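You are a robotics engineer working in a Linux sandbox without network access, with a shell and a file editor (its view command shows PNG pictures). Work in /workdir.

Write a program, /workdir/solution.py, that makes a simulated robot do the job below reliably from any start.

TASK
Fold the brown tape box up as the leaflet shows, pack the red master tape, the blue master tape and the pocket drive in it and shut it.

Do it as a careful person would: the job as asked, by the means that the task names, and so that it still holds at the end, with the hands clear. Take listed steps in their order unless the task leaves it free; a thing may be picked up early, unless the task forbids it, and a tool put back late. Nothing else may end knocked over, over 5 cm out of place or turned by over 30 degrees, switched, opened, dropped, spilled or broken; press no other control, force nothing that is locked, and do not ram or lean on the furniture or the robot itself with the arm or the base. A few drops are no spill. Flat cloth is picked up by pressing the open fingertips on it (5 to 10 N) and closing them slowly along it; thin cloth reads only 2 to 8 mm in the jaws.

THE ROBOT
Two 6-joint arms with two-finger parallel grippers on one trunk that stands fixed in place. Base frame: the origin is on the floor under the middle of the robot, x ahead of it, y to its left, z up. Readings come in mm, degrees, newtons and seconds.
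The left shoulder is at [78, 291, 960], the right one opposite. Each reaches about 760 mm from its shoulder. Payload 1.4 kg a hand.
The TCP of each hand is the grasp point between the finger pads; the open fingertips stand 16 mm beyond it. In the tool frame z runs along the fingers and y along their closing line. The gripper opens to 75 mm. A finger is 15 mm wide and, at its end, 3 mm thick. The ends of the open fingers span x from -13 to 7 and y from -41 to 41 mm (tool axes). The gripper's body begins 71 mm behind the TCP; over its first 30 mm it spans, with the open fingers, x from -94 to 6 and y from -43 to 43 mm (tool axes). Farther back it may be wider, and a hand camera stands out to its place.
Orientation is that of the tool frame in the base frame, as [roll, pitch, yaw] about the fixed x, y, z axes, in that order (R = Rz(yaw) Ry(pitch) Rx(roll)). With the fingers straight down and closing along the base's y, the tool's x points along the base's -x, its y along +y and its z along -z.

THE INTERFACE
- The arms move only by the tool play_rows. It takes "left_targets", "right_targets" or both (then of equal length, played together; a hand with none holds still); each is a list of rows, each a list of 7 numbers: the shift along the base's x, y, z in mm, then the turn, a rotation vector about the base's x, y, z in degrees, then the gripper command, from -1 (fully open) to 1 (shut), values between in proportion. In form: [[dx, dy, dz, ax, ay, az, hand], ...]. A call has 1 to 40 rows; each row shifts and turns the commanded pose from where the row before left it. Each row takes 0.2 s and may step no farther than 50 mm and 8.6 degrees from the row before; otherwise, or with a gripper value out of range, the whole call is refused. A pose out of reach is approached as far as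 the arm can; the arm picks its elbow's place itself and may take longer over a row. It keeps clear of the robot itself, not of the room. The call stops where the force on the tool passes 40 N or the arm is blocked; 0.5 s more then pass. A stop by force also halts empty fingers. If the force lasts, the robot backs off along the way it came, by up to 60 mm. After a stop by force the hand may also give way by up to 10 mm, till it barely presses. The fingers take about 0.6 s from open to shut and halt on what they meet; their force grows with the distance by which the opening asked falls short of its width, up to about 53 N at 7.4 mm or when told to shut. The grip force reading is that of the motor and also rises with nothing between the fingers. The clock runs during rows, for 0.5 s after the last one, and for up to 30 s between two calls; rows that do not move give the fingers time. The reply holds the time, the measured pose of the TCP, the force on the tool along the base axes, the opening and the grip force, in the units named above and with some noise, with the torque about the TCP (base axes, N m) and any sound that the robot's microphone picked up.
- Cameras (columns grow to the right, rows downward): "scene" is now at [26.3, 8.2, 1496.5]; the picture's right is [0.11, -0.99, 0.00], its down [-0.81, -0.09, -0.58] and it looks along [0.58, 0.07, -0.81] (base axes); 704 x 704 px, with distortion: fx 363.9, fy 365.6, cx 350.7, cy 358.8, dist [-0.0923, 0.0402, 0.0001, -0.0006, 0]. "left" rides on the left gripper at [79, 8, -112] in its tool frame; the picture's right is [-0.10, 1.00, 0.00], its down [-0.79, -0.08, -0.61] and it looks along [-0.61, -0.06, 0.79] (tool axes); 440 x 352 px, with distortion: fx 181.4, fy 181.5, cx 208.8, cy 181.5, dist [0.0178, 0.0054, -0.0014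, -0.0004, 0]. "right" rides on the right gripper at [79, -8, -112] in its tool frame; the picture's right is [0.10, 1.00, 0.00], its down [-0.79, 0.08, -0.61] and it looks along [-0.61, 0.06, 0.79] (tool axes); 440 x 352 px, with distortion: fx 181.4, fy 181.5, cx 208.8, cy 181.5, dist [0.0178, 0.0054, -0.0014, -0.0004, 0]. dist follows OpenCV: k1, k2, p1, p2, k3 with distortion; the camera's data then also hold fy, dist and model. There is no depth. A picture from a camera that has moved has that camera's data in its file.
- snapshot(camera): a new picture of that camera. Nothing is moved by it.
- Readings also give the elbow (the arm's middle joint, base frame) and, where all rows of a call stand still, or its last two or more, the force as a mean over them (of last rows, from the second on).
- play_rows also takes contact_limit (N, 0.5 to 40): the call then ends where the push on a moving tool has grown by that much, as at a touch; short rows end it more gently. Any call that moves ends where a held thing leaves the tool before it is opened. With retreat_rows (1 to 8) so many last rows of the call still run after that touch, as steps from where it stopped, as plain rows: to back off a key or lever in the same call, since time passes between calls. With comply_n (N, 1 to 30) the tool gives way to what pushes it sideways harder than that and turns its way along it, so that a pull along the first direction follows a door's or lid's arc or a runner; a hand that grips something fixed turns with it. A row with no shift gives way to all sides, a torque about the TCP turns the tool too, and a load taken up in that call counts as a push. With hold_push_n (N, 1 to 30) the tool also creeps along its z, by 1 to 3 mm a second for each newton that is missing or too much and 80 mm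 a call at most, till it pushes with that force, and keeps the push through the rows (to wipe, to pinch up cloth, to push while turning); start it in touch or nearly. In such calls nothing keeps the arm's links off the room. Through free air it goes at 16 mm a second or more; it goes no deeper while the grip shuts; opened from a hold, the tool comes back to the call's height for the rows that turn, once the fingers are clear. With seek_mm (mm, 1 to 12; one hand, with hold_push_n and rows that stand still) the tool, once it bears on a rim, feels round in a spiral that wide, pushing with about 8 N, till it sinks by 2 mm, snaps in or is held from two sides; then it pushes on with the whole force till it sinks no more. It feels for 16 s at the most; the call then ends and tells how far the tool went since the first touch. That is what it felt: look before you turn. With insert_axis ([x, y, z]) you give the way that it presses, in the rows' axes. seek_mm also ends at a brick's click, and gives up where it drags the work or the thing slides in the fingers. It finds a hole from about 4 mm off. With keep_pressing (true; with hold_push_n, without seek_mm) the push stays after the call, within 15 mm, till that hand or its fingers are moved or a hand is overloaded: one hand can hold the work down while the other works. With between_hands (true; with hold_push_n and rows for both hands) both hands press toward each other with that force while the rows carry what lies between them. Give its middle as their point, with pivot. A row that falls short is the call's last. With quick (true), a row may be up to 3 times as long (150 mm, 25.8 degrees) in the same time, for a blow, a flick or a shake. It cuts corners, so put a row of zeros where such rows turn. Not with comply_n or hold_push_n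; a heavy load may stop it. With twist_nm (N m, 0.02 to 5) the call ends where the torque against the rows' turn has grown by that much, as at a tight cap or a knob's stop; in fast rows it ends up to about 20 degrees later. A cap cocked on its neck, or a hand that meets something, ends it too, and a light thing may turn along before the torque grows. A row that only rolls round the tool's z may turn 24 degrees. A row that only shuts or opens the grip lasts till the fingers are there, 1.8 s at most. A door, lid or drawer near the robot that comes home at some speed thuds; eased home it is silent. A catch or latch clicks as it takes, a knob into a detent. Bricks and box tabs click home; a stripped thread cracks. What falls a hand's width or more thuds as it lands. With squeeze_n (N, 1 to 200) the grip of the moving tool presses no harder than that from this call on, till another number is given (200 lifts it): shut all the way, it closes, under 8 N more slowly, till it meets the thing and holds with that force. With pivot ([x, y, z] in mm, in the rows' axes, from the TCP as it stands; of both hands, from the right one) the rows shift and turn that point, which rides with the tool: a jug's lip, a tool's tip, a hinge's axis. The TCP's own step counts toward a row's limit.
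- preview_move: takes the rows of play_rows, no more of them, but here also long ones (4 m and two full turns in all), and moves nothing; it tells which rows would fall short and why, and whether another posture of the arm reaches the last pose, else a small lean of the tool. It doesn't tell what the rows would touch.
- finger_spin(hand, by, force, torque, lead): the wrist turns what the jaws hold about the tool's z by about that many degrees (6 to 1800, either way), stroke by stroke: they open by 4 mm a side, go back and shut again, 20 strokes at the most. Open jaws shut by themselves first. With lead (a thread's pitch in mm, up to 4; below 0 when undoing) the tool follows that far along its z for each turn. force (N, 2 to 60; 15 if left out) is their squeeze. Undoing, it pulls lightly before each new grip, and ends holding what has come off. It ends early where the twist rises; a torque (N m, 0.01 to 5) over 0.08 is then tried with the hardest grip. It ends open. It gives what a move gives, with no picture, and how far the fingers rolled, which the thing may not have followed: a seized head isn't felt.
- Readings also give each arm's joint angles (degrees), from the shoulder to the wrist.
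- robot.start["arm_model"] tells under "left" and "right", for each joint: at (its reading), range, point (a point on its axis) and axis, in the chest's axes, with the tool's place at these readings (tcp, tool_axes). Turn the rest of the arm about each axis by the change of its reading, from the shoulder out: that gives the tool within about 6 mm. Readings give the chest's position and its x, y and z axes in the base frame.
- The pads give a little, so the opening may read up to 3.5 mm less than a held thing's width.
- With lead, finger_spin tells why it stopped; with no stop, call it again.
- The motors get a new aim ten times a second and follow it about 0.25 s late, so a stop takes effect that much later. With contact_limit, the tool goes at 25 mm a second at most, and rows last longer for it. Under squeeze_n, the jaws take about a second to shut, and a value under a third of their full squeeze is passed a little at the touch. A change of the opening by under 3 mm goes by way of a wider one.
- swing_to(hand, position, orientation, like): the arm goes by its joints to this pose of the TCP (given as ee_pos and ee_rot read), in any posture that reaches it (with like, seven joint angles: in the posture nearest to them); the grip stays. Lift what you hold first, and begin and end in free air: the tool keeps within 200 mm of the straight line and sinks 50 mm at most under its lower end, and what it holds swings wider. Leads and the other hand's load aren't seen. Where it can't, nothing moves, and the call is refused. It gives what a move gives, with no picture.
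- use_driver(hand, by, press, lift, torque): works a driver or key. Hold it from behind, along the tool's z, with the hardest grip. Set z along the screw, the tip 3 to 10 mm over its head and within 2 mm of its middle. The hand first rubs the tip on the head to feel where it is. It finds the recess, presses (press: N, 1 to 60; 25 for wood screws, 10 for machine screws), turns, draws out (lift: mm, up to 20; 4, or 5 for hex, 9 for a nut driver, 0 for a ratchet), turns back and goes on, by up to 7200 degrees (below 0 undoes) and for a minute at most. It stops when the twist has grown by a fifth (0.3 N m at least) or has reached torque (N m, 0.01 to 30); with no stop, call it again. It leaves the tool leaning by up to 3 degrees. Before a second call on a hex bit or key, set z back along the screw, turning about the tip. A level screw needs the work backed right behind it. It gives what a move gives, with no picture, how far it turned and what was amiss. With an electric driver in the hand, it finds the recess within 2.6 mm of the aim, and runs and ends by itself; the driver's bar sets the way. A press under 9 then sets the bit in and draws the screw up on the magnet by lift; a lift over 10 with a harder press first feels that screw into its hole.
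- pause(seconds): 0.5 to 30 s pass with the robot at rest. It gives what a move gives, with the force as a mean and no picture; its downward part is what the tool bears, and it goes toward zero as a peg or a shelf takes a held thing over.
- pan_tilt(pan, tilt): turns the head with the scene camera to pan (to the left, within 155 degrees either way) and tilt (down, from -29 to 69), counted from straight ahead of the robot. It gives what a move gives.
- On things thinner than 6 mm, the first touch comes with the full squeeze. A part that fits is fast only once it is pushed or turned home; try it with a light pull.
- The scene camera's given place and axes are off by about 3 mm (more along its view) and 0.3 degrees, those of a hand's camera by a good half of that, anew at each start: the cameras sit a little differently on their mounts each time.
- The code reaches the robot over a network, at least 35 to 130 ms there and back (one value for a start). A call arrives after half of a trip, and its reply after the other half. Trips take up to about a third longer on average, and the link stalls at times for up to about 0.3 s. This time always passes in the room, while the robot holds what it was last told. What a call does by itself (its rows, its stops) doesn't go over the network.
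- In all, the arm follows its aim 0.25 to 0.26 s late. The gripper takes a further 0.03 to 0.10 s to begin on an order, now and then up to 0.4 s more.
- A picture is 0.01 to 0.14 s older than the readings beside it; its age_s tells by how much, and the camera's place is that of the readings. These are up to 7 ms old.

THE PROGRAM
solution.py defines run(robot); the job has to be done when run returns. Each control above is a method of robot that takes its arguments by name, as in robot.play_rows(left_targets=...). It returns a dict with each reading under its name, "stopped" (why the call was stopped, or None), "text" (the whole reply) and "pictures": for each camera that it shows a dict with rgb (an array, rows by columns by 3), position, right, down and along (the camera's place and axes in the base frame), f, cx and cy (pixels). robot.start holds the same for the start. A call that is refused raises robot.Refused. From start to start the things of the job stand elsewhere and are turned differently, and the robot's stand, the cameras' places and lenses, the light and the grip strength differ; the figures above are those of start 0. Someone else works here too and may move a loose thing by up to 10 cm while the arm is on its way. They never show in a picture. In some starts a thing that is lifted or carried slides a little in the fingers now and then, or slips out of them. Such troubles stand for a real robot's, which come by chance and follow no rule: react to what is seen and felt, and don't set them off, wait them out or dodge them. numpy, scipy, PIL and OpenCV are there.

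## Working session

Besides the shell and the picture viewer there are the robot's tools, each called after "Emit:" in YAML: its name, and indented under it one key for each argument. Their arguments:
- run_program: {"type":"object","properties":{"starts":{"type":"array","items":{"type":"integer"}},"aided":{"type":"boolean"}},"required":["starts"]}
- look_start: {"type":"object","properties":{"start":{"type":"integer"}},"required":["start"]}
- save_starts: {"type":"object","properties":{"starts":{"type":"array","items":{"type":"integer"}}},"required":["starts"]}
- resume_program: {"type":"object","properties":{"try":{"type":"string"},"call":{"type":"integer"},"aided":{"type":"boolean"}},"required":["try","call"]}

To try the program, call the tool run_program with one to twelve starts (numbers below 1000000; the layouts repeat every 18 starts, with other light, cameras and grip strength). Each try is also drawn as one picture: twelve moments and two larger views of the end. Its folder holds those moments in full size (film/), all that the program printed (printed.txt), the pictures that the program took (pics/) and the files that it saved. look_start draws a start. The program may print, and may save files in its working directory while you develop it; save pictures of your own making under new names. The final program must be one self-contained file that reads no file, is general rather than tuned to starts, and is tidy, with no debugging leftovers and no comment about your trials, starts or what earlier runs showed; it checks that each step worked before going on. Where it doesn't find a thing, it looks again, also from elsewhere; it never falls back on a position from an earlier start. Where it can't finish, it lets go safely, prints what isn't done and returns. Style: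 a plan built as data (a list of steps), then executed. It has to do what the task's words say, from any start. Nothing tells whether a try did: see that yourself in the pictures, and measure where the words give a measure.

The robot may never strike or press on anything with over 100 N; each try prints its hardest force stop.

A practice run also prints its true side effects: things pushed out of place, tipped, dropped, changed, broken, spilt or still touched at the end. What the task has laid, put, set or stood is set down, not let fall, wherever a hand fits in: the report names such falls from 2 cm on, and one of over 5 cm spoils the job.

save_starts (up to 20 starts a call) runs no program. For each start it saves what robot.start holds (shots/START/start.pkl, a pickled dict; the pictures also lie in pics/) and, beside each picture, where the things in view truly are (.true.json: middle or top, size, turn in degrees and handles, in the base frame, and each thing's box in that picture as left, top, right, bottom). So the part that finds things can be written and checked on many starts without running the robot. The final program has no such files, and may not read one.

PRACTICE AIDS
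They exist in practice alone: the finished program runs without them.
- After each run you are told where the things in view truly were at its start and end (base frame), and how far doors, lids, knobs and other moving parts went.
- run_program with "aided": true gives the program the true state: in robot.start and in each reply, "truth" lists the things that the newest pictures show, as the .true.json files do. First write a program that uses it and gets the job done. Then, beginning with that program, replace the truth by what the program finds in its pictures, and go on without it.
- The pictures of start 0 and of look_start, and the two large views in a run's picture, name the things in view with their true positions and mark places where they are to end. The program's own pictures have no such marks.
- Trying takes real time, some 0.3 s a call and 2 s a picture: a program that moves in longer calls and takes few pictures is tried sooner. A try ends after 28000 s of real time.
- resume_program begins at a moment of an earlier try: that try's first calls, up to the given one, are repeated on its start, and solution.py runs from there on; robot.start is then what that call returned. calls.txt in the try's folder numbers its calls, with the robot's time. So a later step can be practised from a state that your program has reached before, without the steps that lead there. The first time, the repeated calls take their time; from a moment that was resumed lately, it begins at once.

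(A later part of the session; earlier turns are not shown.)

```bash
cd /workdir; cat src/p3_box.py src/p5_job.py src/p9_plan.py src/zz_dev.py
```

```text
# ---------------------------------------------------------------- the box

CARD = 3.0


def mirrored(half):
    return half + [(-x, y) for x, y in half[::-1]]


def box_panels():
    """For each panel of the flat blank: its parent, a point and the axis of its crease, and its outline.

    The box's x runs across it, away from the robot; its y runs from the front wall to the lid.
    """
    panels = {}

    def add(name, parent, pivot, axis, outline):
        panels[name] = (parent, vec(*pivot, 0), vec(*axis, 0), np.array([(x, y, 0.0) for x, y in outline]))

    add("base", None, (0, 0), (1, 0), mirrored([(91.5, -97), (91.5, 96)]))
    add("front wall", "base", (0, -97), (-1, 0), mirrored([(93, -148), (93, -97)]))
    add("wall top", "front wall", (0, -148), (-1, 0), mirrored([(90, -154.5), (90, -148)]))
    add("inner wall", "wall top", (0, -154.5), (-1, 0),
        mirrored([(32, -204.5), (33, -207.5), (67, -207.5), (68, -204.5), (87, -204.5), (89.5, -154.5)]))
    add("back wall", "base", (0, 96), (1, 0), mirrored([(92, 96), (92, 147)]))
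    add("lid", "back wall", (0, 147), (1, 0), mirrored([(87.5, 147), (87.5, 331)]))
    add("flap", "lid", (0, 331), (1, 0), mirrored([(82, 331), (71, 371)]))
    for s, name in ((1, "far"), (-1, "near")):
        def sided(outline):
            return [(s * x, y) for x, y in outline][::s]
        add(name + " side", "base", (s * 91.5, 0), (0, -s), sided([(91.5, -93.5), (143, -93.5), (143, 93), (91.5, 93)]))
        add(name + " front ear", name + " side", (0, -93.5), (-1, 0),
            sided([(94.5, -154), (131.5, -154), (141.5, -134), (141.5, -93.5), (94.5, -93.5)]))
        add(name + " back ear", name + " side", (0, 93), (1, 0),
            sided([(94.5, 93), (141.1, 93), (141.1, 131.5), (131.3, 151), (94.5, 151)]))
        add(name + " wing", "lid", (s * 86.5, 0), (0, -s),
            sided([(86.5, 151), (104, 160), (119, 178), (130, 199), (130, 306), (86.5, 323)]))
    return panels


PANELS = box_panels()
CREASES = [name for name in PANELS if name != "base"]


def placed_panels(angles):
    """The frame of each panel's middle plane in the box's frame, for the angles of the creases."""
    frames = {"base": Frame(Z * CARD / 2, np.eye(3))}
    for name, angle in zip(CREASES, angles):
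        parent, pivot, axis, _ = PANELS[name]
        bend, above = turn(axis * angle), frames[parent]
        frames[name] = Frame(above.origin + above.axes @ (pivot - bend @ pivot), above.axes @ bend)
    return frames


def rim_points(name, step=6.0):
    """Points along a panel's outline, its direction at each, and whether they lie on the panel's crease."""
    parent, pivot, axis, outline = PANELS[name]
    points, directions = [], []
    for a, b in zip(outline, np.roll(outline, -1, 0)):
        length = np.linalg.norm(b - a)
        count = int(length / step)
        points += [a + (b - a) * (i + 0.5) / count for i in range(count)]
        directions += [(b - a) / length] * count
    return np.array(points), np.array(directions), np.linalg.norm(np.cross(points - pivot, axis), axis=1) < 0.1 * bool(parent)


def slab(name):
    """The planes that bound a panel, without its tabs."""
    corners = np.maximum(PANELS[name][3], vec(-999, -204.5, 0))
    return np.unique(ConvexHull(np.vstack([corners + Z * CARD / 2, corners - Z * CARD / 2])).equations.round(6), axis=0)


RIMS = {name: rim_points(name) for name in PANELS}
SLABS = {name: slab(name) for name in PANELS}


def first_met(frames, eye, points):
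    """The index of the first panel that the ray from an eye through each point meets; one past the last for none."""
    depths = np.full((len(frames) + 1, len(points)), 1e6)
    for depth, (name, frame) in zip(depths, frames.items()):
        planes = SLABS[name]
        rate = (points - eye) @ frame.axes @ planes[:, :3].T + 1e-9
        crossing = -(planes[:, :3] @ frame.local(eye) + planes[:, 3]) / rate
        enter, leave = np.where(rate < 0, crossing, 0).max(1), np.where(rate > 0, crossing, np.inf).min(1)
        depth[:] = np.where(enter < leave, enter, np.inf)
    return depths.argmin(0)


def on_table(pose):
    return Frame(vec(*pose[:2], TABLE), rz(pose[2]))


# ---------------------------------------------------------------- what is known of the scene

class Job:
    """The robot, and where the box and the things are."""

    def __init__(self, robot):
        self.rig = Rig(robot)
        self.eyes = Eyes(self.rig)
        self.items, self.packed, self.desk_edge, self.guesses = {}, [], None, [{}]
        self.misled = {name: [] for name in ITEMS}

    @property
    def box(self):
        return self.eyes.box

    def expect(self, *guesses):
        """The box is about to be worked on; its creases will be at one of these guesses when it is next seen."""
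        self.guesses = list(guesses)
        self.eyes.moved()

    def see(self, camera, find, doubts):
        """Brings the box's pose, its creases and the arm's errors up to date with a camera's picture."""
        view = self.eyes.take(camera)
        for amount in doubts:
            self.eyes.doubt(amount, camera)
            found = find(view, self.guesses)
            check(self, view, found, self.guesses, 'overview' * (find == self.eyes.locate))  # DEV
            if found:
                self.guesses = [{}]
                return view
        raise Trouble("the box is not to be seen by the %s camera" % camera)

    def look(self, camera):
        self.see(camera, self.eyes.fit, (0.2, 1.0))

    def overview(self):
        """Finds the box with the head's camera, the hands out of the way."""
        self.rig.park(*HANDS)
        return self.see("scene", self.eyes.locate, (0.3, 1.0, 2.0))

    def find_items(self):
        """Finds the things that are not yet packed."""
        names = [name for name in ITEMS if name not in self.packed]
        view = self.overview()
        for name, (score, pose) in self.eyes.items(view, names, self.items, self.misled).items():
            self.items[name] = pose
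            check_item(self, view, name, score, self.items[name])  # DEV
            if score < 0.3:
                raise Trouble("the %s is not to be seen" % name)

    def approach(self, hand, aim, height=75.0, cameras=None):
        """Takes a hand to the goal that aim gives, and looks, until the box is seen where it was taken to be."""
        for _ in range(3):
            goal, guesses = aim(), self.guesses
            self.rig.travel(height, **{hand: goal})
            for camera in cameras or [hand]:
                self.guesses = guesses
                self.look(camera)
            if np.linalg.norm(aim().place - goal.place) < 15:
                return
        raise Trouble("the box does not keep still")

    def station(self, purpose):
        """The pose of the box at which the hands reach what they have to, with the box well on the desk."""
        edge = self.desk_edge
        near = max(310, edge + 16)
        return vec(*{"far side": (max(395, edge + 60), 140, 18),
                     "near side": (near + 80, 130, 22),
                     "walls": (max(402, edge + 60), 128, 12 if edge < 175 else 6 if edge < 275 else 0),
                     "far wing": (max(388, edge + 80), 20, 8),
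                     "near wing": (near + 138, 5, 12),
                     "flap": (max(410, edge + 90), 10, 4),
                     "packing": (max(400, edge + 70), 15, 0)}[purpose])


def survey(job):
    """Finds the desk, the box and the things, and learns the arms' errors from the hands' views of the blank."""
    job.desk_edge = job.eyes.desk_edge(job.overview())
    say('desk', job.desk_edge)  # DEV
    for height, spin in ((140, 0), (100, 80)):
        job.rig.travel(**{hand: Goal(vec(340, y, TABLE + height), rz(-side_of(hand) * spin) @ DOWN, OPEN)
                          for hand, y in (("left", 230), ("right", -70))})
        for hand in HANDS:
            job.look(hand)
    job.find_items()
    job.eyes.trust_head()


# ---------------------------------------------------------------- pressing and sliding

def press_down(goal, force):
    """Sinks gently from above a goal and builds up a push."""
    return [goal.but(place=goal.place + 12 * Z, pace=16.0), goal.but(pace=6.0), goal.but(force=-force * Z, rows=4)]


def lift_off(rig, hand, height=30.0):
    goal = rig.goal[hand].eased()
    rig.go(hand, goal, goal.but(place=goal.place + 8 * Z, rows=1), goal.but(place=goal.place + height * Z, rows=1, pace=25.0))


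def slide(rig, hand, goal, shift, push, grip):
    """Presses the fingertips on a flat thing and drags it along; grip is the share of the push that friction takes."""
    pulling = goal.but(force=push * (grip * unit(shift) - Z), rows=2)
    end = pulling.but(place=goal.place + shift, pace=9.0)
    rig.go(hand, *press_down(goal, push), pulling, end, end.but(rows=2))
    tell(JOB, hand, 'slid', Frame(vec(0, 0, TABLE), np.eye(3)))  # DEV
    rig.go(hand, end.but(place=vec(*rig.where(hand)[:2], goal.place[2]), force=-push * Z, rows=2))
    lift_off(rig, hand)


def fingertips_on(rig, hand, spot, elbow):
    """The shut fingertips on a spot, the hand leaning as far as it has to in order to reach it."""
    outward = atan2d(*(spot - shoulder(hand))[1::-1])
    leaning = [Goal(spot, rz(outward) @ ry(-lean) @ rz(-90 * side_of(hand)) @ DOWN, 0) for lean in range(0, 51, 5)]
    return next((goal for goal in leaning if rig.reaches(hand, goal, elbow)), leaning[-1])


def hold_down(job, hand, y, push, lean):
    """Presses the shut fingertips on the box, the hand leaning away from the other one."""
    goal = lambda height: Goal(job.box.at(0, y, height), job.box.axes @ rx(-side_of(hand) * lean) @ DOWN, 0)
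    job.approach(hand, lambda: goal(70))
    job.rig.go(hand, *press_down(goal(1), push))


def bring_box(job, pose, good=lambda: False):
    """Slides the box toward a pose until it is there or otherwise lies well."""
    for _ in range(7):
        if good() or np.all(np.abs(job.eyes.pose - pose) < (9, 14, 3.5)):
            return
        if not shift_box(job, pose):
            drag_box(job, pose)
        job.overview()
        say('  moved', REC.angles())  # DEV
    raise Trouble("the box would not slide into place")


def shift_box(job, pose):
    """Takes the box by a standing wall and slides it to a pose; says whether there was a wall within reach."""
    rig, eyes = job.rig, job.eyes

    def way(grip):
        _, x, y, spin = grip
        start = eyes.pose
        count = int(max(2, np.linalg.norm(pose[:2] - start[:2]) / 40, abs(pose[2] - start[2]) / 6))
        return [Goal(frame.at(x, y, 30), frame.axes @ rz(spin) @ DOWN, 0, pace=16.0)
                for frame in map(on_table, np.linspace(start, pose, count + 1))]
    grips = [(hand, 0, -94, 0) for hand in HANDS[::-1] if eyes.angle("inner wall") > 75]
    grips += [(hand, side * 92, y, spin) for side, name in ((1, "far side"), (-1, "near side")) if eyes.angle(name) > 70
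              for hand in HANDS for y in (30, 0, 55, -40) for spin in (-90, 90)]
    grip = next((grip for grip in grips if all(rig.reaches(grip[0], goal, 8) and goal.place[0] > 255 for goal in way(grip))), None)
    if grip is None:
        return False
    hand, over = grip[0], lambda goal: goal.but(place=goal.place + 45 * Z, opening=40)
    job.approach(hand, lambda: over(way(grip)[0]))
    path = way(grip)
    rig.go(hand, over(path[0]), path[0].but(opening=40), path[0], path[0].but(rows=3), *path[1:], path[-1].but(rows=2))
    rig.go(hand, path[-1].but(opening=40, rows=2), over(path[-1]))
    eyes.moved(pose, 8.0)
    return True


def drag_box(job, pose):
    """Presses on the base and drags the box some way toward a pose."""
    goal = lambda height: fingertips_on(job.rig, "left", job.box.at(0, 55, height), 25)
    job.approach("left", lambda: goal(70))
    shift = on_table(pose).at(0, 55) - job.box.at(0, 55)
    slide(job.rig, "left", goal(1), shift * min(1.0, 130 / np.linalg.norm(shift)), 7.0, 0.55)
    job.eyes.moved(spread=30.0)


# ---------------------------------------------------------------- the plan

PLAN = [
    ("find the box and the things", survey),
    ("put the things aside", clear_desk),
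    ("fold up the far side", fold_panel, "far side", 82, 153),
    ("fold up the near side", fold_panel, "near side", 78, 153),
    ("fold in the ears", fold_ears),
    ("roll and lock the front wall", fold_front),
    ("fold up the far wing", fold_panel, "far wing", 84, 158),
    ("fold up the near wing", fold_panel, "near wing", 84, 158),
    ("fold up the flap", fold_panel, "flap", 60, 126),
    ("pack the red tape", pack, "red tape", 39, -36, 90),
    ("pack the blue tape", pack, "blue tape", -39, -36, 90),
    ("pack the pocket drive", pack, "pocket drive", -5, 47, 0),
    ("shut the lid", shut_lid),
]
ATTEMPTS = 4


def attempt(job, action, arguments):
    """Does one step; after a trouble it clears the hands, looks anew and tries again. Gives the last trouble, if any."""
    trouble = None
    for _ in range(ATTEMPTS):
        try:
            if trouble:
                job.rig.back_off()
                job.overview()
            action(job, *arguments)
            return None
        except (Trouble, job.rig.robot.Refused) as error:
            trouble = error
            print("trouble:", error)
            say('TROUBLE', str(error)[:150], REC.angles())  # DEV
    return trouble


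def run(robot):
    job = Job(robot)
    globals()['JOB'] = job  # DEV
    for index, (title, action, *arguments) in enumerate(PLAN):
        say('=====', title, 't=%.0f' % job.rig.reading['time'], REC.angles())  # DEV
        trouble = attempt(job, action, arguments)
        if trouble and GO_ON: continue  # DEV
        if trouble:
            job.rig.back_off()
            print("Not done: %s (%s)." % ("; ".join(step[0] for step in PLAN[index:]), trouble))
            return
    print("The box is folded, packed and shut.")


# ================================================================ DEV
import pickle, time, os, glob, traceback
np.set_printoptions(suppress=True, precision=1, linewidth=220)
CAL={'left':vec(0.04,0.14,0.42,2.73,0.65,1.93,0.03,0.23,0.31,22.4,.6,2.7),'right':vec(-0.15,-0.11,-0.79,1.62,0.16,1.13,0.03,0.25,0.72,8.9,.4,2.1)}
NAMES={'right side':'far side','left side':'near side','right front ear':'far front ear','left front ear':'near front ear','right back ear':'far back ear','left back ear':'near back ear','right lid wing':'far wing','left lid wing':'near wing','lid flap':'flap'}
SHORT={'far side':'fS','near side':'nS','far front ear':'fFE','near front ear':'nFE','far back ear':'fBE','near back ear':'nBE','far wing':'fW','near wing':'nW','flap':'fl','front wall':'FW','wall top':'WT','inner wall':'IW','back wall':'BW','lid':'lid'}
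class Rec:
    def __init__(s,r,n0=0):
        s._r=r; s.start=r.start; s.Refused=r.Refused; s.n0=n0; s.log=[('start',{},{k:v for k,v in r.start.items() if k!='pictures'})]; s.f=open('log.txt','w'); s.truth={}; s.told={}; s.views=[]; s.items=[]; s.fresh=set(); s.see(r.start)
    def see(s,o):
        T=o.get('truth') or []
        if T: s.fresh=set(); s.items=[t for t in T if 'box' not in t['name']] or s.items
        for t in T:
            n=t['name'].replace('brown tape box','').strip(); n=NAMES.get(n,n); s.truth[n]=t; s.fresh.add(n)
    def __getattr__(s,n):
        def f(**k):
            t0=time.time(); o=getattr(s._r,n)(**k); o['wall']=time.time()-t0; s.log.append((n,k,{a:b for a,b in o.items() if a!='pictures'})); s.see(o); return o
        return f
    def n(s): return s.n0+len(s.log)-1
    def p(s,*a): print('#%d'%s.n(),*a,file=s.f,flush=True)
    def save(s): s.p('wall %.0f'%sum(l[2].get('wall',0) for l in s.log),'sim',max(l[2].get('time') or 0 for l in s.log)); pickle.dump(s.log,open('log.pkl','wb')); DRY or [pickle.dump(s.views[i:i+20],open('views%02d.pkl'%(i//20),'wb')) for i in range(0,len(s.views),20)]
    def angles(s):
        b=s.truth.get('')
        if not b or 'centre' not in b: return ''
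        
        t='box(%d,%d,%d)%d/%d '%(*b['centre'][:2],b['centre'][2]-751,b['yaw'],b['tilt']);old,s.lastbox=s.__dict__.get('lastbox'),t
        return (t if t!=old else '')+' '.join('%s=%.0f'%(SHORT[k],t['now']) for k,t in s.truth.items() if k in SHORT and k in s.fresh and s.news(k,t))
    def news(s,k,t):
        if abs(t.get('now',0)-s.told.get(k,0))<1.5: return False
        s.told[k]=t.get('now',0);return True
REC=None
try: RUN=int(os.path.basename(os.getcwd())[:3]);START=int(os.getcwd().split('start')[-1])
except ValueError: RUN=START=0
def say(*a): REC.p(*a)
def tell(job,hand,tag='',frame=None):
    rig=job.rig;f=frame or job.box;g=rig.goal[hand]
    say(tag,hand[0],'want',f.local(g.place).round().astype(int),'is',f.local(rig.where(hand,g.point)).round().astype(int),'F',(f.axes.T@rig.force(hand)).round().astype(int),'w%.0f'%rig.width(hand),REC.angles(),[l[:60] for l in rig.reading['text'].split('\n') if not l.startswith(('left','right','time','chest','head','stop'))] or '')
AIMS=False;DRY=False;GO_ON=False;OVERRIDE=False;STOP=99
def keep(job,view,**k):
    if not DRY: REC.views.append(dict(n=REC.n(),cam=view.camera,pic=view.picture,joints=view.joints,openings=view.openings,laden=view.laden,state=job.eyes.state.copy(),cov=job.eyes.covariance.astype('f'),truth={n:t['now'] if 'now' in t else (t.get('centre'),t.get('yaw')) for n,t in REC.truth.items()},items=REC.items,**k))
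def check(job,view,found,guesses,tag=''):
    tag=tag or next(iter(guesses[0]),'');E=job.eyes;keep(job,view,found=found,tag=tag,guesses=guesses,prior=job.eyes.before);b=REC.truth.get('');L=getattr(E,'last',((0,0),0,0));txt=''
    if b:
        d=E.pose-vec(*b['centre'][:2],b['yaw']);bad={n:t['now'] for n,t in REC.truth.items() if n in SHORT and 'now' in t and n in REC.fresh and abs(E.angle(n)-t['now'])>(3 if n==tag else 9)}
        txt='d%s '%d+' '.join('%s:%.0f/%.0f'%(SHORT[n],E.angle(n),a) for n,a in bad.items())
        if OVERRIDE:
            for n,a in bad.items():
                if abs(E.angle(n)-a)>6 and (n!=tag or OVERRIDE>1): E.folded(n,a,2.)
            if OVERRIDE>1 and np.abs(d).max()>22: E.state[:3]-=d
    if (tag in CREASES and view.camera!='scene' and (not b or tag in bad)) or not found or (b and (set(bad)-{tag} or np.abs(d).max()>9)) or min(L[0])<.6: say('look',view.camera[0],'' if found else 'FAILED',tag,'%.0f'%E.angle(tag) if tag in CREASES else '','%.2f %.2f s%.0f n%d'%(*L[0],L[1],L[2]),txt)
def check_item(job,view,name,score,pose):
    keep(job,view,item=name,score=score,pose=pose);T=[t for t in REC.items if ('drive' in t['name'])==('drive' in name)];e=''
    if T: t=min(T,key=lambda t:np.hypot(*(pose[:2]-t['centre'][:2])));e=np.r_[pose[:2]-t['centre'][:2],wrap(pose[2]-t['yaw'],180)]
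    if view.camera!='scene' or score<.48 or (T and np.abs(e).max()>11): say('item',view.camera[0],name,'%.2f'%score,pose.round(),e)
def safe(f):
    def g(*a,**k):
        try: f(*a,**k)
        except Exception: say('HOOK',traceback.format_exc()[-200:])
    return g
check,check_item,tell=safe(check),safe(check_item),safe(tell)
real_run=run
def run(robot):
    global REC
    REC=Rec(robot);del PLAN[STOP:]
    try: real_run(REC)
    except Exception: say('Traceback '+traceback.format_exc()[-900:])
    finally: say('END',REC.angles());REC.save()
_doubt=Eyes.doubt
def doubt(self,*a): _doubt(self,*a);self.before=(self.state.copy(),self.covariance.astype('f'))
Eyes.doubt=doubt
```

```bash
cd /workdir; cat src/p4_eyes.py
```

```text
# ---------------------------------------------------------------- seeing

def gripper_parts(opening, laden):
    """Corners, in the tool frame, of convex pieces that cover a gripper and what it holds."""
    parts = [[(x, y, z) for x in (-94, 8) for y in (-49, 49) for z in (-69, -108)],
             [(x, y, z) for x in (-78, -10) for y in (-34, 34) for z in (-100, -160)]]
    if laden:
        parts.append([(x, y, z) for x in (-58, 58) for y in (-32, 32) for z in (4, 25)])
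    for s in (1, -1):
        levels = ((-6, 3, 4, 17), (-27, 4, 10, -10), (-78, 7, 26, -75))
        parts.append([(x, s * (opening / 2 + y), z) for low, high, thick, z in levels for x in (low, high) for y in (-1, thick)])
    return [np.array(part, float) for part in parts]


CUBE = np.array([(x, y, z) for x in (-1, 1) for y in (-1, 1) for z in (-1, 1)], float)


class View:
    """A picture, with the arms' readings at its time."""

    def __init__(self, camera, picture, rig):
        self.camera, self.picture = camera, picture
        self.rgb = picture["rgb"].astype(np.float32)
        self.joints = {hand: rig.joints(hand) for hand in HANDS}
        self.openings = {hand: rig.width(hand) for hand in HANDS}
        self.laden = {hand: rig.laden(hand) for hand in HANDS}
        u, _, vt = np.linalg.svd(np.stack([picture[name] for name in ("right", "down", "along")], 1))
        self.given = Frame(picture["position"], u @ vt)
        self.brown = cv2.GaussianBlur(self.rgb[..., 0] - 0.55 * self.rgb[..., 2], (0, 0), 0.7)
        self.green = cv2.GaussianBlur(0.6 * self.rgb[..., 1], (0, 0), 0.7)
        self.light = cv2.GaussianBlur(self.rgb[..., 0], (0, 0), 2.0) + 25

    def pixels(self, points):
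        """Where points, given in the camera's frame, show."""
        p = self.picture
        depth = np.maximum(points[..., 2], 8.0)
        x, y = points[..., 0] / depth, points[..., 1] / depth
        k1, k2, p1, p2, _ = p["dist"]
        r = np.minimum(x * x + y * y, 2.5)
        scale = 1 + k1 * r + k2 * r * r
        return np.stack([p["f"] * (x * scale + 2 * p1 * x * y + p2 * (r + 2 * x * x)) + p["cx"],
                         p["fy"] * (y * scale + p1 * (r + 2 * y * y) + 2 * p2 * x * y) + p["cy"]], -1)

    def blank_mask(self):
        return np.zeros(self.rgb.shape[:2], np.uint8)

    def paint(self, mask, points):
        """Fills the convex hull of points, given in the camera's frame."""
        points = points[points[:, 2] > 8]
        if len(points) > 2:
            hull = cv2.convexHull(np.round(np.clip(self.pixels(points), -4000, 4000) * 4).astype(np.int32))
            cv2.fillConvexPoly(mask, hull, 1, shift=2)


def sample(image, pixels, order=1, outside=0.0):
    return map_coordinates(image, [pixels[..., 1], pixels[..., 0]], order=order, cval=outside)


class Outline:
    """Points on the box's edges in a view, for a camera pose in the box's frame and the creases' angles.

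    Edges show where card ends, and where a standing panel borders on a level one, which is lit better.
    Their normals point away from the brighter side.
    """

    def __init__(self, view, camera, angles, hidden):
        self.view, self.hidden, frames, found = view, hidden, placed_panels(angles), []
        facing = [np.sign(frame.local(camera.origin)[2]) for frame in frames.values()]
        lit = np.array([side * frame.axes[2, 2] for side, frame in zip(facing, frames.values())] + [0.0])
        for index, (name, frame) in enumerate(frames.items()):
            points, directions, on_crease = RIMS[name]
            across = np.cross(directions, points - frame.local(camera.origin)) * -facing[index]
            across /= np.linalg.norm(across, axis=1)[:, None]
            outward = np.sign(across[:, 2])
            outer_face = np.where(outward * frame.axes[2, 2] < -0.7, -outward, outward)
            for inner, face in [(0, outer_face), (1, np.full(len(points), facing[index]))][:1 + int(lit[index] < 0.5)]:
                shift = np.outer(face, Z) + np.cross(Z, directions) * (on_crease & (face > 0))[:, None]
                found.append(np.column_stack([np.tile((index, inner), (len(points), 1)), points + shift * CARD / 2, directions, across]))
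        found = np.vstack(found)
        self.panel, self.inner, self.points, self.directions = found[:, 0].astype(int), found[:, 1] > 0, found[:, 2:5], found[:, 5:8]
        places, across = self.in_box(angles, self.points), self.in_box(angles, found[:, 8:], 0)
        self.at, depth = view.pixels(camera.local(places)), camera.local(places)[:, 2]
        along, beside = (view.pixels(camera.local(places + step)) - self.at for step in (self.in_box(angles, self.directions, 0), across))
        scale = np.linalg.norm(along, axis=1) + 1e-9
        self.normals = along[:, ::-1] * vec(1, -1) / scale[:, None]
        pixels_per_mm = (beside * self.normals).sum(1) + 1e-9
        self.normals *= (np.sign(pixels_per_mm) * (1 - 2 * self.inner))[:, None]
        self.weights = np.minimum(1.0, 1.5 * scale)
        keep = (depth > 40) & (scale > 0.1)
        for reach in (-3.0, 3.0):
            keep &= sample(hidden, self.at + reach * self.normals, 0, 1) == 0
        for reach in (3.0, 5.0, -2.0):
            met = first_met(frames, camera.origin, (places + across * (reach / np.abs(pixels_per_mm))[:, None])[keep])
            if reach > 0:
                keep[keep] = np.where(self.inner[keep], lit[met] > 0.9, met == len(frames))
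            else:
                keep[keep] = ~self.inner[keep] | (met == self.panel[keep])
        for name in ("panel", "inner", "points", "directions", "at", "normals", "weights"):
            setattr(self, name, getattr(self, name)[keep])
        # Points of several panels that fall on one edge count once.
        apart = self.at - self.at[:, None]
        across, along = (np.abs((apart * way[:, None]).sum(2)) for way in (self.normals, self.normals[:, ::-1] * vec(1, -1)))
        self.weights /= ((across < 1.5) & (along < 3 * scale[keep, None])).sum(1)

    def in_box(self, angles, vectors, are_points=1):
        frames = list(placed_panels(angles).values())
        axes, origins = np.array([f.axes for f in frames]), np.array([f.origin for f in frames])
        return np.einsum("nij,nj->ni", axes[self.panel], vectors) + are_points * origins[self.panel]

    def pixels(self, camera, angles):
        return self.view.pixels(camera.local(self.in_box(angles, self.points)))

    def profiles(self, reach):
        """How sharp an edge there is, from 0 to 1, at each half pixel along each point's normal."""
        offsets = np.arange(-reach - 1, reach + 1.1, 0.5)
        pixels = self.at[:, None] + self.normals[:, None] * offsets[:, None]
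        level = np.where(self.inner[:, None], sample(self.view.green, pixels), sample(self.view.brown, pixels))
        clear = sample(self.hidden, pixels, 0, 1) == 0
        drop = (level[:, :-4] - level[:, 4:]) * clear[:, :-4] * clear[:, 4:]
        return offsets[2:-2], drop, np.tanh(np.maximum(drop, 0) / (0.16 * sample(self.view.light, pixels[:, 2:-2], outside=25)))

    def edges(self, reach):
        """For each point, how far along its normal the nearest edge lies, and how much that counts."""
        offsets, drop, sharp = self.profiles(reach + 1)
        peak = np.clip((np.maximum(drop, 0) * np.exp(-0.5 * (offsets / reach) ** 2)).argmax(1), 1, len(offsets) - 2)
        before, best, after = (drop[np.arange(len(peak)), peak + k] for k in (-1, 0, 1))
        between = np.clip(0.5 * (before - after) / np.minimum(before - 2 * best + after, -1e-6), -1, 1)
        return offsets[peak] + 0.5 * between, self.weights * sharp[np.arange(len(peak)), peak] ** 2

    def crosswise(self, angles):
        """For each point, how much its edge runs across the box rather than along it."""
        return np.clip(2 - 2 * self.in_box(angles, self.directions, 0)[:, 1] ** 2, 0, 1)

    def support(self, reach=1.5):
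        """For each point, how well the picture shows an edge there."""
        return self.profiles(reach)[2].max(1) if len(self.at) else np.zeros(0)


ITEMS = {"pocket drive": (96.0, 50.0), "red tape": (80.0, 58.0), "blue tape": (80.0, 58.0)}
THICK = 16.0
MAT_DEPTH = 320.0

POSE, ANGLES = slice(0, 3), slice(3, 17)
ARM = {"left": slice(17, 29), "right": slice(29, 41)}
MOUNT = {"left": slice(41, 47), "right": slice(47, 53), "scene": slice(53, 59)}
STATES, UNKNOWNS = 59, 21
ARM_SPREAD = vec(1.0, 1.0, 1.2, 2.5, 2.0, 2.0, 0.08, 0.15, 0.4, 14, 10, 8)


class Eyes:
    """A Kalman filter over the box's pose, its creases, and the errors of the arms and cameras."""

    def __init__(self, rig):
        self.rig, self.state, spread = rig, np.zeros(STATES), np.full(STATES, 0.02)
        for hand in HANDS:
            self.state[ARM[hand]][6:9] = 0.03, 0.25, 0.5
            spread[ARM[hand]] = ARM_SPREAD
            spread[MOUNT[hand]] = 1.3, 1.3, 1.8, 0.17, 0.17, 0.17
            rig.errors[hand] = self.state[ARM[hand]]
        spread[MOUNT["scene"]] = 2.5, 2.5, 3.5, 0.25, 0.25, 0.25
        self.covariance = np.diag(spread ** 2)
        self.random = np.random.default_rng(0)

    @property
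    def pose(self):
        return self.state[POSE].copy()

    @property
    def box(self):
        return on_table(self.pose)

    def angle(self, crease):
        return self.state[ANGLES][CREASES.index(crease)]

    def expect(self, index, value, spread):
        self.state[index] = value
        self.covariance[index, :] = self.covariance[:, index] = 0
        self.covariance[index, index] = spread ** 2

    def folded(self, crease, angle, spread=3.0):
        self.expect(ANGLES.start + CREASES.index(crease), angle, spread)

    def moved(self, pose=None, spread=4.0):
        """The box was touched, or put at a pose."""
        if pose is not None:
            self.state[POSE] = pose
        self.covariance[POSE, POSE] += np.diag(vec(spread, spread, spread / 3) ** 2)

    def doubt(self, amount, camera):
        """Lets the box's pose and its folded creases drift by some share of their range, and a camera's arm a little."""
        self.moved(spread=12 * amount)
        self.covariance[ANGLES, ANGLES] += np.diag((np.abs(self.state[ANGLES]) > 2) * (7 * amount) ** 2)
        if camera in HANDS:
            self.covariance[ARM[camera], ARM[camera]] += np.diag((0.04 * ARM_SPREAD) ** 2)

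    def take(self, camera):
        self.rig.wait(0.5)
        return View(camera, self.rig.robot.snapshot(camera=camera)["pictures"][camera], self.rig)

    def camera(self, view, state=None):
        """Where a view's camera truly is."""
        state = self.state if state is None else state
        frame = view.given
        if view.camera in HANDS:
            q = view.joints[view.camera]
            read, true = Frame(*forward(view.camera, q)[:2]), Frame(*true_pose(view.camera, q, state[ARM[view.camera]]))
            mount = frame.seen_from(read)
            frame = Frame(true.at(*mount.origin), true.axes @ mount.axes)
        return frame.nudged(state[MOUNT[view.camera]])

    def hidden(self, view):
        """The part of a view that the robot itself covers."""
        mask, camera = view.blank_mask(), self.camera(view)
        if view.camera == "scene":
            view.paint(mask, camera.local(np.array([(x, y, 960) for x in (-40, 130) for y in np.linspace(-360, 360, 7)])))
        for hand in HANDS:
            errors = self.state[ARM[hand]]
            tcp, axes, joints, _ = forward(hand, bent(hand, view.joints[hand], errors))
            tool = Frame(tcp + errors[9:12], axes).seen_from(camera)
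            parts = gripper_parts(view.openings[hand], view.laden[hand])
            if hand != view.camera:
                parts.append(np.vstack([vec(85, 0, -118) + 28 * CUBE, vec(-10, 0, -135) + 14 * CUBE]))
                for a, b, radius in zip(joints[1:4], joints[2:5], (48, 42, 42)):
                    ends = camera.local(np.array([a, b]) + errors[9:12])
                    view.paint(mask, np.vstack([end + radius * CUBE for end in np.linspace(*ends, 4)]))
            for part in parts:
                view.paint(mask, tool.world(part))
        return cv2.dilate(mask, np.ones((5, 5), np.uint8))

    def outline(self, view, angles=None):
        return Outline(view, self.camera(view).seen_from(self.box), self.state[ANGLES] if angles is None else angles,
                       self.hidden(view))

    def trust_head(self):
        """Takes the head's camera as the reference from now on."""
        for index in range(MOUNT["scene"].start, MOUNT["scene"].stop):
            self.expect(index, self.state[index], 0.01)

    def fit(self, view, guesses=({},), poses=()):
        """Fits the box's silhouette to a view, for each guess at the angles of creases; says whether the box was found.

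        It is sought near its last pose and near the given ones.
        """
        hidden, trials, before = self.hidden(view), [], (self.state.copy(), self.covariance.copy())
        for pose in [(), *poses]:
            for guess in guesses:
                for index, (value, spread) in enumerate(zip(pose, (8.0, 8.0, 3.0))):
                    self.expect(index, value, spread)
                for crease, angle in guess.items():
                    self.folded(crease, angle, 8.5)
                trials.append(self.trial(view, hidden))
                self.state[:], self.covariance = before[0], before[1].copy()
        _, state, covariance = max(trials, key=lambda trial: trial[0])
        if state is None:
            return False
        self.state[:], self.covariance = state, covariance
        return True

    def trial(self, view, hidden):
        """The score of the best silhouette near the expected one, and the filter's state and covariance with it."""
        failure = -np.inf, None, None
        seen = lambda state: self.camera(view, state).seen_from(on_table(state[POSE]))
        camera, angles = seen(self.state), self.state[ANGLES].copy()
        # The unknowns: a nudge of the camera, changes of the angles, and how far blur shifts all edges.
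        link = np.zeros((UNKNOWNS, STATES))
        for i, step in enumerate(0.01 * np.eye(STATES)):
            other = seen(self.state + step).seen_from(camera)
            link[:6, i] = np.r_[other.origin, turn_of(other.axes)] / 0.01
        link[6:-1, ANGLES] = np.eye(len(CREASES))
        jitter = vec(0.6, 0.6, 0.6, 0.25, 0.25, 0.25) * (0.25 if view.camera == "scene" else 1.0)
        prior = link @ self.covariance @ link.T + np.diag(np.r_[jitter, np.zeros(len(CREASES)), 0.4] ** 2)
        firmness, change = np.linalg.inv(prior), np.zeros(UNKNOWNS)
        for reach in (None, 6.0, 4.0, 2.5, 2.0):
            outline = Outline(view, camera.nudged(change), angles + change[6:-1], hidden)
            if len(outline.at) < 25:
                return failure
            shift = lambda c: ((outline.pixels(camera.nudged(c), angles + c[6:-1]) - outline.at) * outline.normals).sum(1) + c[-1]
            slopes = np.stack([(shift(change + 0.05 * e) - change[-1]) / 0.05 for e in np.eye(UNKNOWNS)], 1)
            if reach is None:
                change = self.search(outline, slopes, prior)
                continue
            edge, trust = outline.edges(reach)
            step = np.zeros(UNKNOWNS)
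            for _ in range(6):
                weights = 0.6 * trust / (1 + ((edge - change[-1] - slopes @ step) / (0.35 * reach)) ** 2) ** 2
                information = slopes.T @ (slopes * weights[:, None]) + firmness
                step = np.linalg.solve(information, slopes.T @ (weights * (edge - change[-1])) - firmness @ change)
            change = change + step
        support, surprise = outline.support(), change @ firmness @ change
        crosswise = outline.crosswise(angles + change[6:-1])
        shares = [(share @ support + 2) / (share.sum() + 2) for share in outline.weights * np.array([crosswise, 1 - crosswise])]
        self.last = shares, surprise, len(support)  # DEV
        if min(shares) < 0.45 or np.mean(shares) < 0.55 or surprise > 80:
            return failure
        gain = self.covariance @ link.T @ firmness
        return (outline.weights @ (support - 0.45) - 0.2 * surprise, self.state + gain @ change,
                self.covariance - gain @ (prior - np.linalg.inv(information)) @ gain.T)

    def search(self, outline, slopes, prior):
        """The change, among those that the prior allows, that lays the most points on edges."""
        reach = float(np.clip(np.ceil(3 * np.sqrt(np.einsum("ij,jk,ik->i", slopes, prior, slopes)).max()), 4, 45))
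        offsets, _, sharp = outline.profiles(reach)
        root, middle, spread = np.linalg.cholesky(prior), np.zeros(UNKNOWNS), 1.3 * np.eye(UNKNOWNS)
        for blur in np.geomspace(reach / 6, 0.8, 7):
            soft = cv2.GaussianBlur(cv2.dilate(sharp, np.ones((1, 2 * int(blur) + 1))), (0, 1), 2 * blur) * outline.weights[:, None]
            trials = middle + self.random.normal(size=(1200, UNKNOWNS)) @ spread.T
            index = np.clip(np.round((trials @ (slopes @ root).T - offsets[0]) * 2), 0, len(offsets) - 1).astype(int)
            scores = soft[np.arange(len(soft)), index].sum(1) - 0.3 * (trials ** 2).sum(1)
            best = trials[np.argsort(-scores)[:60]]
            middle, spread = best.mean(0), np.linalg.cholesky(1.3 * np.cov(best.T) + 1e-4 * np.eye(UNKNOWNS))
        return root @ middle

    def overhead(self, view, image, frame, count, pitch, height):
        """An image of a view, redrawn as from above at a height, count cells to each side of a frame's origin."""
        line = pitch * np.arange(-count, count + 1, dtype=np.float32)
        plane = frame.seen_from(self.camera(view))
        origin, axes = plane.at(0, 0, height).astype(np.float32), plane.axes.astype(np.float32)
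        pixels = view.pixels(origin + line[:, None, None] * axes[:, 0] + line[:, None] * axes[:, 1]).astype(np.float32)
        return cv2.remap(image, pixels, None, cv2.INTER_LINEAR)

    def match(self, view, names, centre, reach, pitch, yaws):
        """For each named item, the scores and the poses of its best matches near a centre.

        Colour counts only in the head's view, since labels glare in the hands' views.
        """
        image = np.dstack([np.log(view.rgb + 20), 1 - self.hidden(view)]).astype(np.float32)
        cells, margin = int(reach / pitch), int(64 / pitch)
        line, best = pitch * np.arange(-cells - margin, cells + margin + 1), {name: [] for name in names}
        size = lambda length: 2 * int(length / pitch / 2) + 1
        step = max(1, int(round((2.5 if view.camera == "scene" else 1.5) / pitch)))

        def at(plane, x, y):
            i, j = (margin + int(round(d / pitch)) for d in (x, y))
            return plane[i:i + 2 * cells + 1, j:j + 2 * cells + 1]
        for yaw in yaws:
            frame = on_table((*centre, yaw))
            eye = frame.local(self.camera(view).origin)
            foot, top = (self.overhead(view, image, frame, cells + margin, pitch, height) for height in (0, THICK))
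            edges = {}
            for axis in (0, 1):
                sharp = []
                for plane in (foot, top):
                    smooth = cv2.blur(plane, (size(20), 1) if axis == 0 else (1, size(20)))
                    ahead, behind = np.roll(smooth, step, axis), np.roll(smooth, -step, axis)
                    change = cv2.transform(cv2.absdiff(ahead, behind), np.array([[1, 1, 1, 0]], np.float32))
                    sharp.append(np.where(ahead[..., 3] + behind[..., 3] > 1.9, change / (change + 0.25), 0.3))
                for sign in (1, -1):
                    faces_eye = np.expand_dims(sign * (eye[axis] - line) > 0, 1 - axis)
                    edges[axis, sign] = np.where(faces_eye, *sharp)
            patch = cv2.blur(top, (size(12), size(50)))
            label, body = at(patch, 0, 14), at(patch, 0, -14)
            lighter = (label[..., :3].sum(-1) > body[..., :3].sum(-1))[..., None]
            label, body = np.where(lighter, label, body), np.where(lighter, body, label)
            tint = body[..., 0] - body[..., 1] - label[..., 0] + label[..., 1]
            strip = cv2.blur(top[..., 1], (size(4), size(32)))
            lettering = np.minimum(at(strip, 0, 10), at(strip, 0, -10)) - at(strip, 0, 0)
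            glare = at(cv2.blur((top[..., 1] > np.log(250)).astype(np.float32), (size(40), size(80))), 0, 0) > 0.15
            lettering = np.maximum(lettering, np.where(glare, 0.03, -0.01))
            colours = {"pocket drive": np.minimum(0.03 + 2 * lettering, label[..., 2] - np.log(72)),
                       "red tape": np.minimum(tint, body[..., 0] - body[..., 1] - 0.2),
                       "blue tape": np.minimum(0.1 - tint, body[..., 2] - body[..., 0] - 0.2)}
            x, y = (line[margin:-margin] + (frame.origin @ frame.axes)[axis] for axis in (0, 1))
            unlikely = np.maximum(0.8 - np.minimum(label[..., 3], body[..., 3]), 0) + np.maximum(np.hypot(x[:, None], y) - 780, 0) / 300
            for name in names:
                sides = []
                for (axis, sign), edge in edges.items():
                    out, along = ITEMS[name][axis] / 2, ITEMS[name][1 - axis] / 2 - 12
                    spots = np.linspace(-along, along, 2 + 2 * axis)
                    sides.append(sum(at(edge, *(sign * out, spot)[::1 - 2 * axis]) - 0.5 * at(edge, *(sign * (out + 10), spot)[::1 - 2 * axis])
                                     for spot in spots) / len(spots))
                score = (sum(sides) / 4 + np.minimum.reduce(sides)) / 2 - unlikely
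                score += 2 * (view.camera == "scene") * np.minimum(colours[name] - 0.15, 0)
                for _ in range(3):
                    cell = np.array(np.unravel_index(score.argmax(), score.shape))
                    best[name].append((float(score.max()), vec(*frame.at(*(pitch * (cell - cells)))[:2], yaw)))
                    score = cv2.circle(score, (int(cell[1]), int(cell[0])), int(40 / pitch), -9.0, -1)
        return {name: sorted(found, key=lambda match: -match[0]) for name, found in best.items()}

    def refine(self, view, name, pose, reach=16.0):
        """The score and the pose of an item's best match near a place."""
        _, pose = self.match(view, [name], pose[:2], reach, 1.5, np.arange(0, 180, 3.0))[name][0]
        return self.match(view, [name], pose[:2], 5.0, 1.0, pose[2] + np.arange(-3, 3.1, 1.0))[name][0]

    def items(self, view, names, known, misled):
        """The scores and poses of the named items in a view of the desk, given where they were and where they proved not to be."""
        matches, found = self.match(view, names, vec(500, -170), 380, 2.5, np.arange(0, 180, 6.0)), {}
        near = lambda pose, places, reach: any(np.linalg.norm(pose[:2] - place[:2]) < reach for place in places)
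        for name in sorted(names, key=lambda name: "tape" not in name):
            def merit(match):
                score, pose = match
                return (score + 0.1 * near(pose, [known[name]] if name in known else [], 20) - 0.2 * near(pose, misled[name], 20)
                        - near(pose, [other for _, other in found.values()], 46))
            found[name] = self.refine(view, name, max(matches[name], key=merit)[1])
        return found

    def locate(self, view, guesses):
        """Searches the whole desk for the box, as it is now folded."""
        middle, cells, pitch, margin = vec(440, 130), 75, 4.0, 110
        image = self.overhead(view, np.dstack([view.brown, view.light, 1 - self.hidden(view)]), on_table((*middle, 0)),
                              cells + margin, pitch, CARD)
        brown, clear = cv2.GaussianBlur(image[..., 0], (0, 0), 1.0), cv2.erode(image[..., 2], np.ones((5, 5)))
        slope = np.stack(np.gradient(brown), -1) * (clear / (0.05 * image[..., 1] + 1e-3))[..., None]
        ways = [np.tanh(-slope @ vec(cosd(a), sind(a))).astype(np.float32) for a in range(0, 360, 15)]
        camera, matches = self.camera(view), []
        rows = columns = 2 * cells + 1
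        for yaw in np.arange(-60, 61, 2.0):
            box = on_table((*middle, yaw))
            outline = Outline(view, camera.seen_from(box), self.state[ANGLES], view.blank_mask())
            rays = box.world(outline.in_box(self.state[ANGLES], outline.points)[~outline.inner]) - camera.origin
            spots = camera.origin + rays * (TABLE + CARD - camera.origin[2]) / rays[:, 2:]
            planes = np.cross(camera.axes[:, :2] @ (outline.normals[~outline.inner, ::-1] * vec(-1, 1)).T, rays.T, axis=0).T
            score = np.zeros((rows, columns), np.float32)
            for (i, j), plane in zip(np.round((spots - box.origin)[:, :2] / pitch).astype(int) + margin, planes):
                score += ways[int(round(atan2d(plane[1], plane[0]) / 15)) % 24][i:i + rows, j:j + columns]
            cell = np.array(np.unravel_index(score.argmax(), score.shape))
            matches.append((score.max() / len(spots), vec(*(middle + pitch * (cell - cells)), yaw)))
        matches.sort(key=lambda match: -match[0])
        poses = [self.pose]
        for score, pose in matches:
            if score > 0.85 * matches[0][0] and all(np.any(np.abs(pose - other) > (12, 12, 5)) for other in poses):
                poses.append(pose)
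        return self.fit(view, guesses, poses[1:4])

    def desk_edge(self, view):
        """The x of the desk's near edge, from the two long edges of the mat that lies along it."""
        middle, cells, pitch = 440.0, 160, 2.5
        image = self.overhead(view, np.dstack([np.log(view.rgb[..., 2] + 20), 1 - self.hidden(view)]),
                              on_table((middle, -150, 0)), cells, pitch, 0)
        rise = (np.tanh(2 * (image[4:, :, 0] - image[:-4, :, 0])) * (image[4:, :, 1] * image[:-4, :, 1] > 0.9)).sum(1)
        depth = int(MAT_DEPTH / pitch)
        both = rise[depth:] + 0.5 * cv2.dilate(rise, np.ones((7, 1))).ravel()[:-depth]
        return middle + pitch * (both.argmax() + 2 - cells)
```

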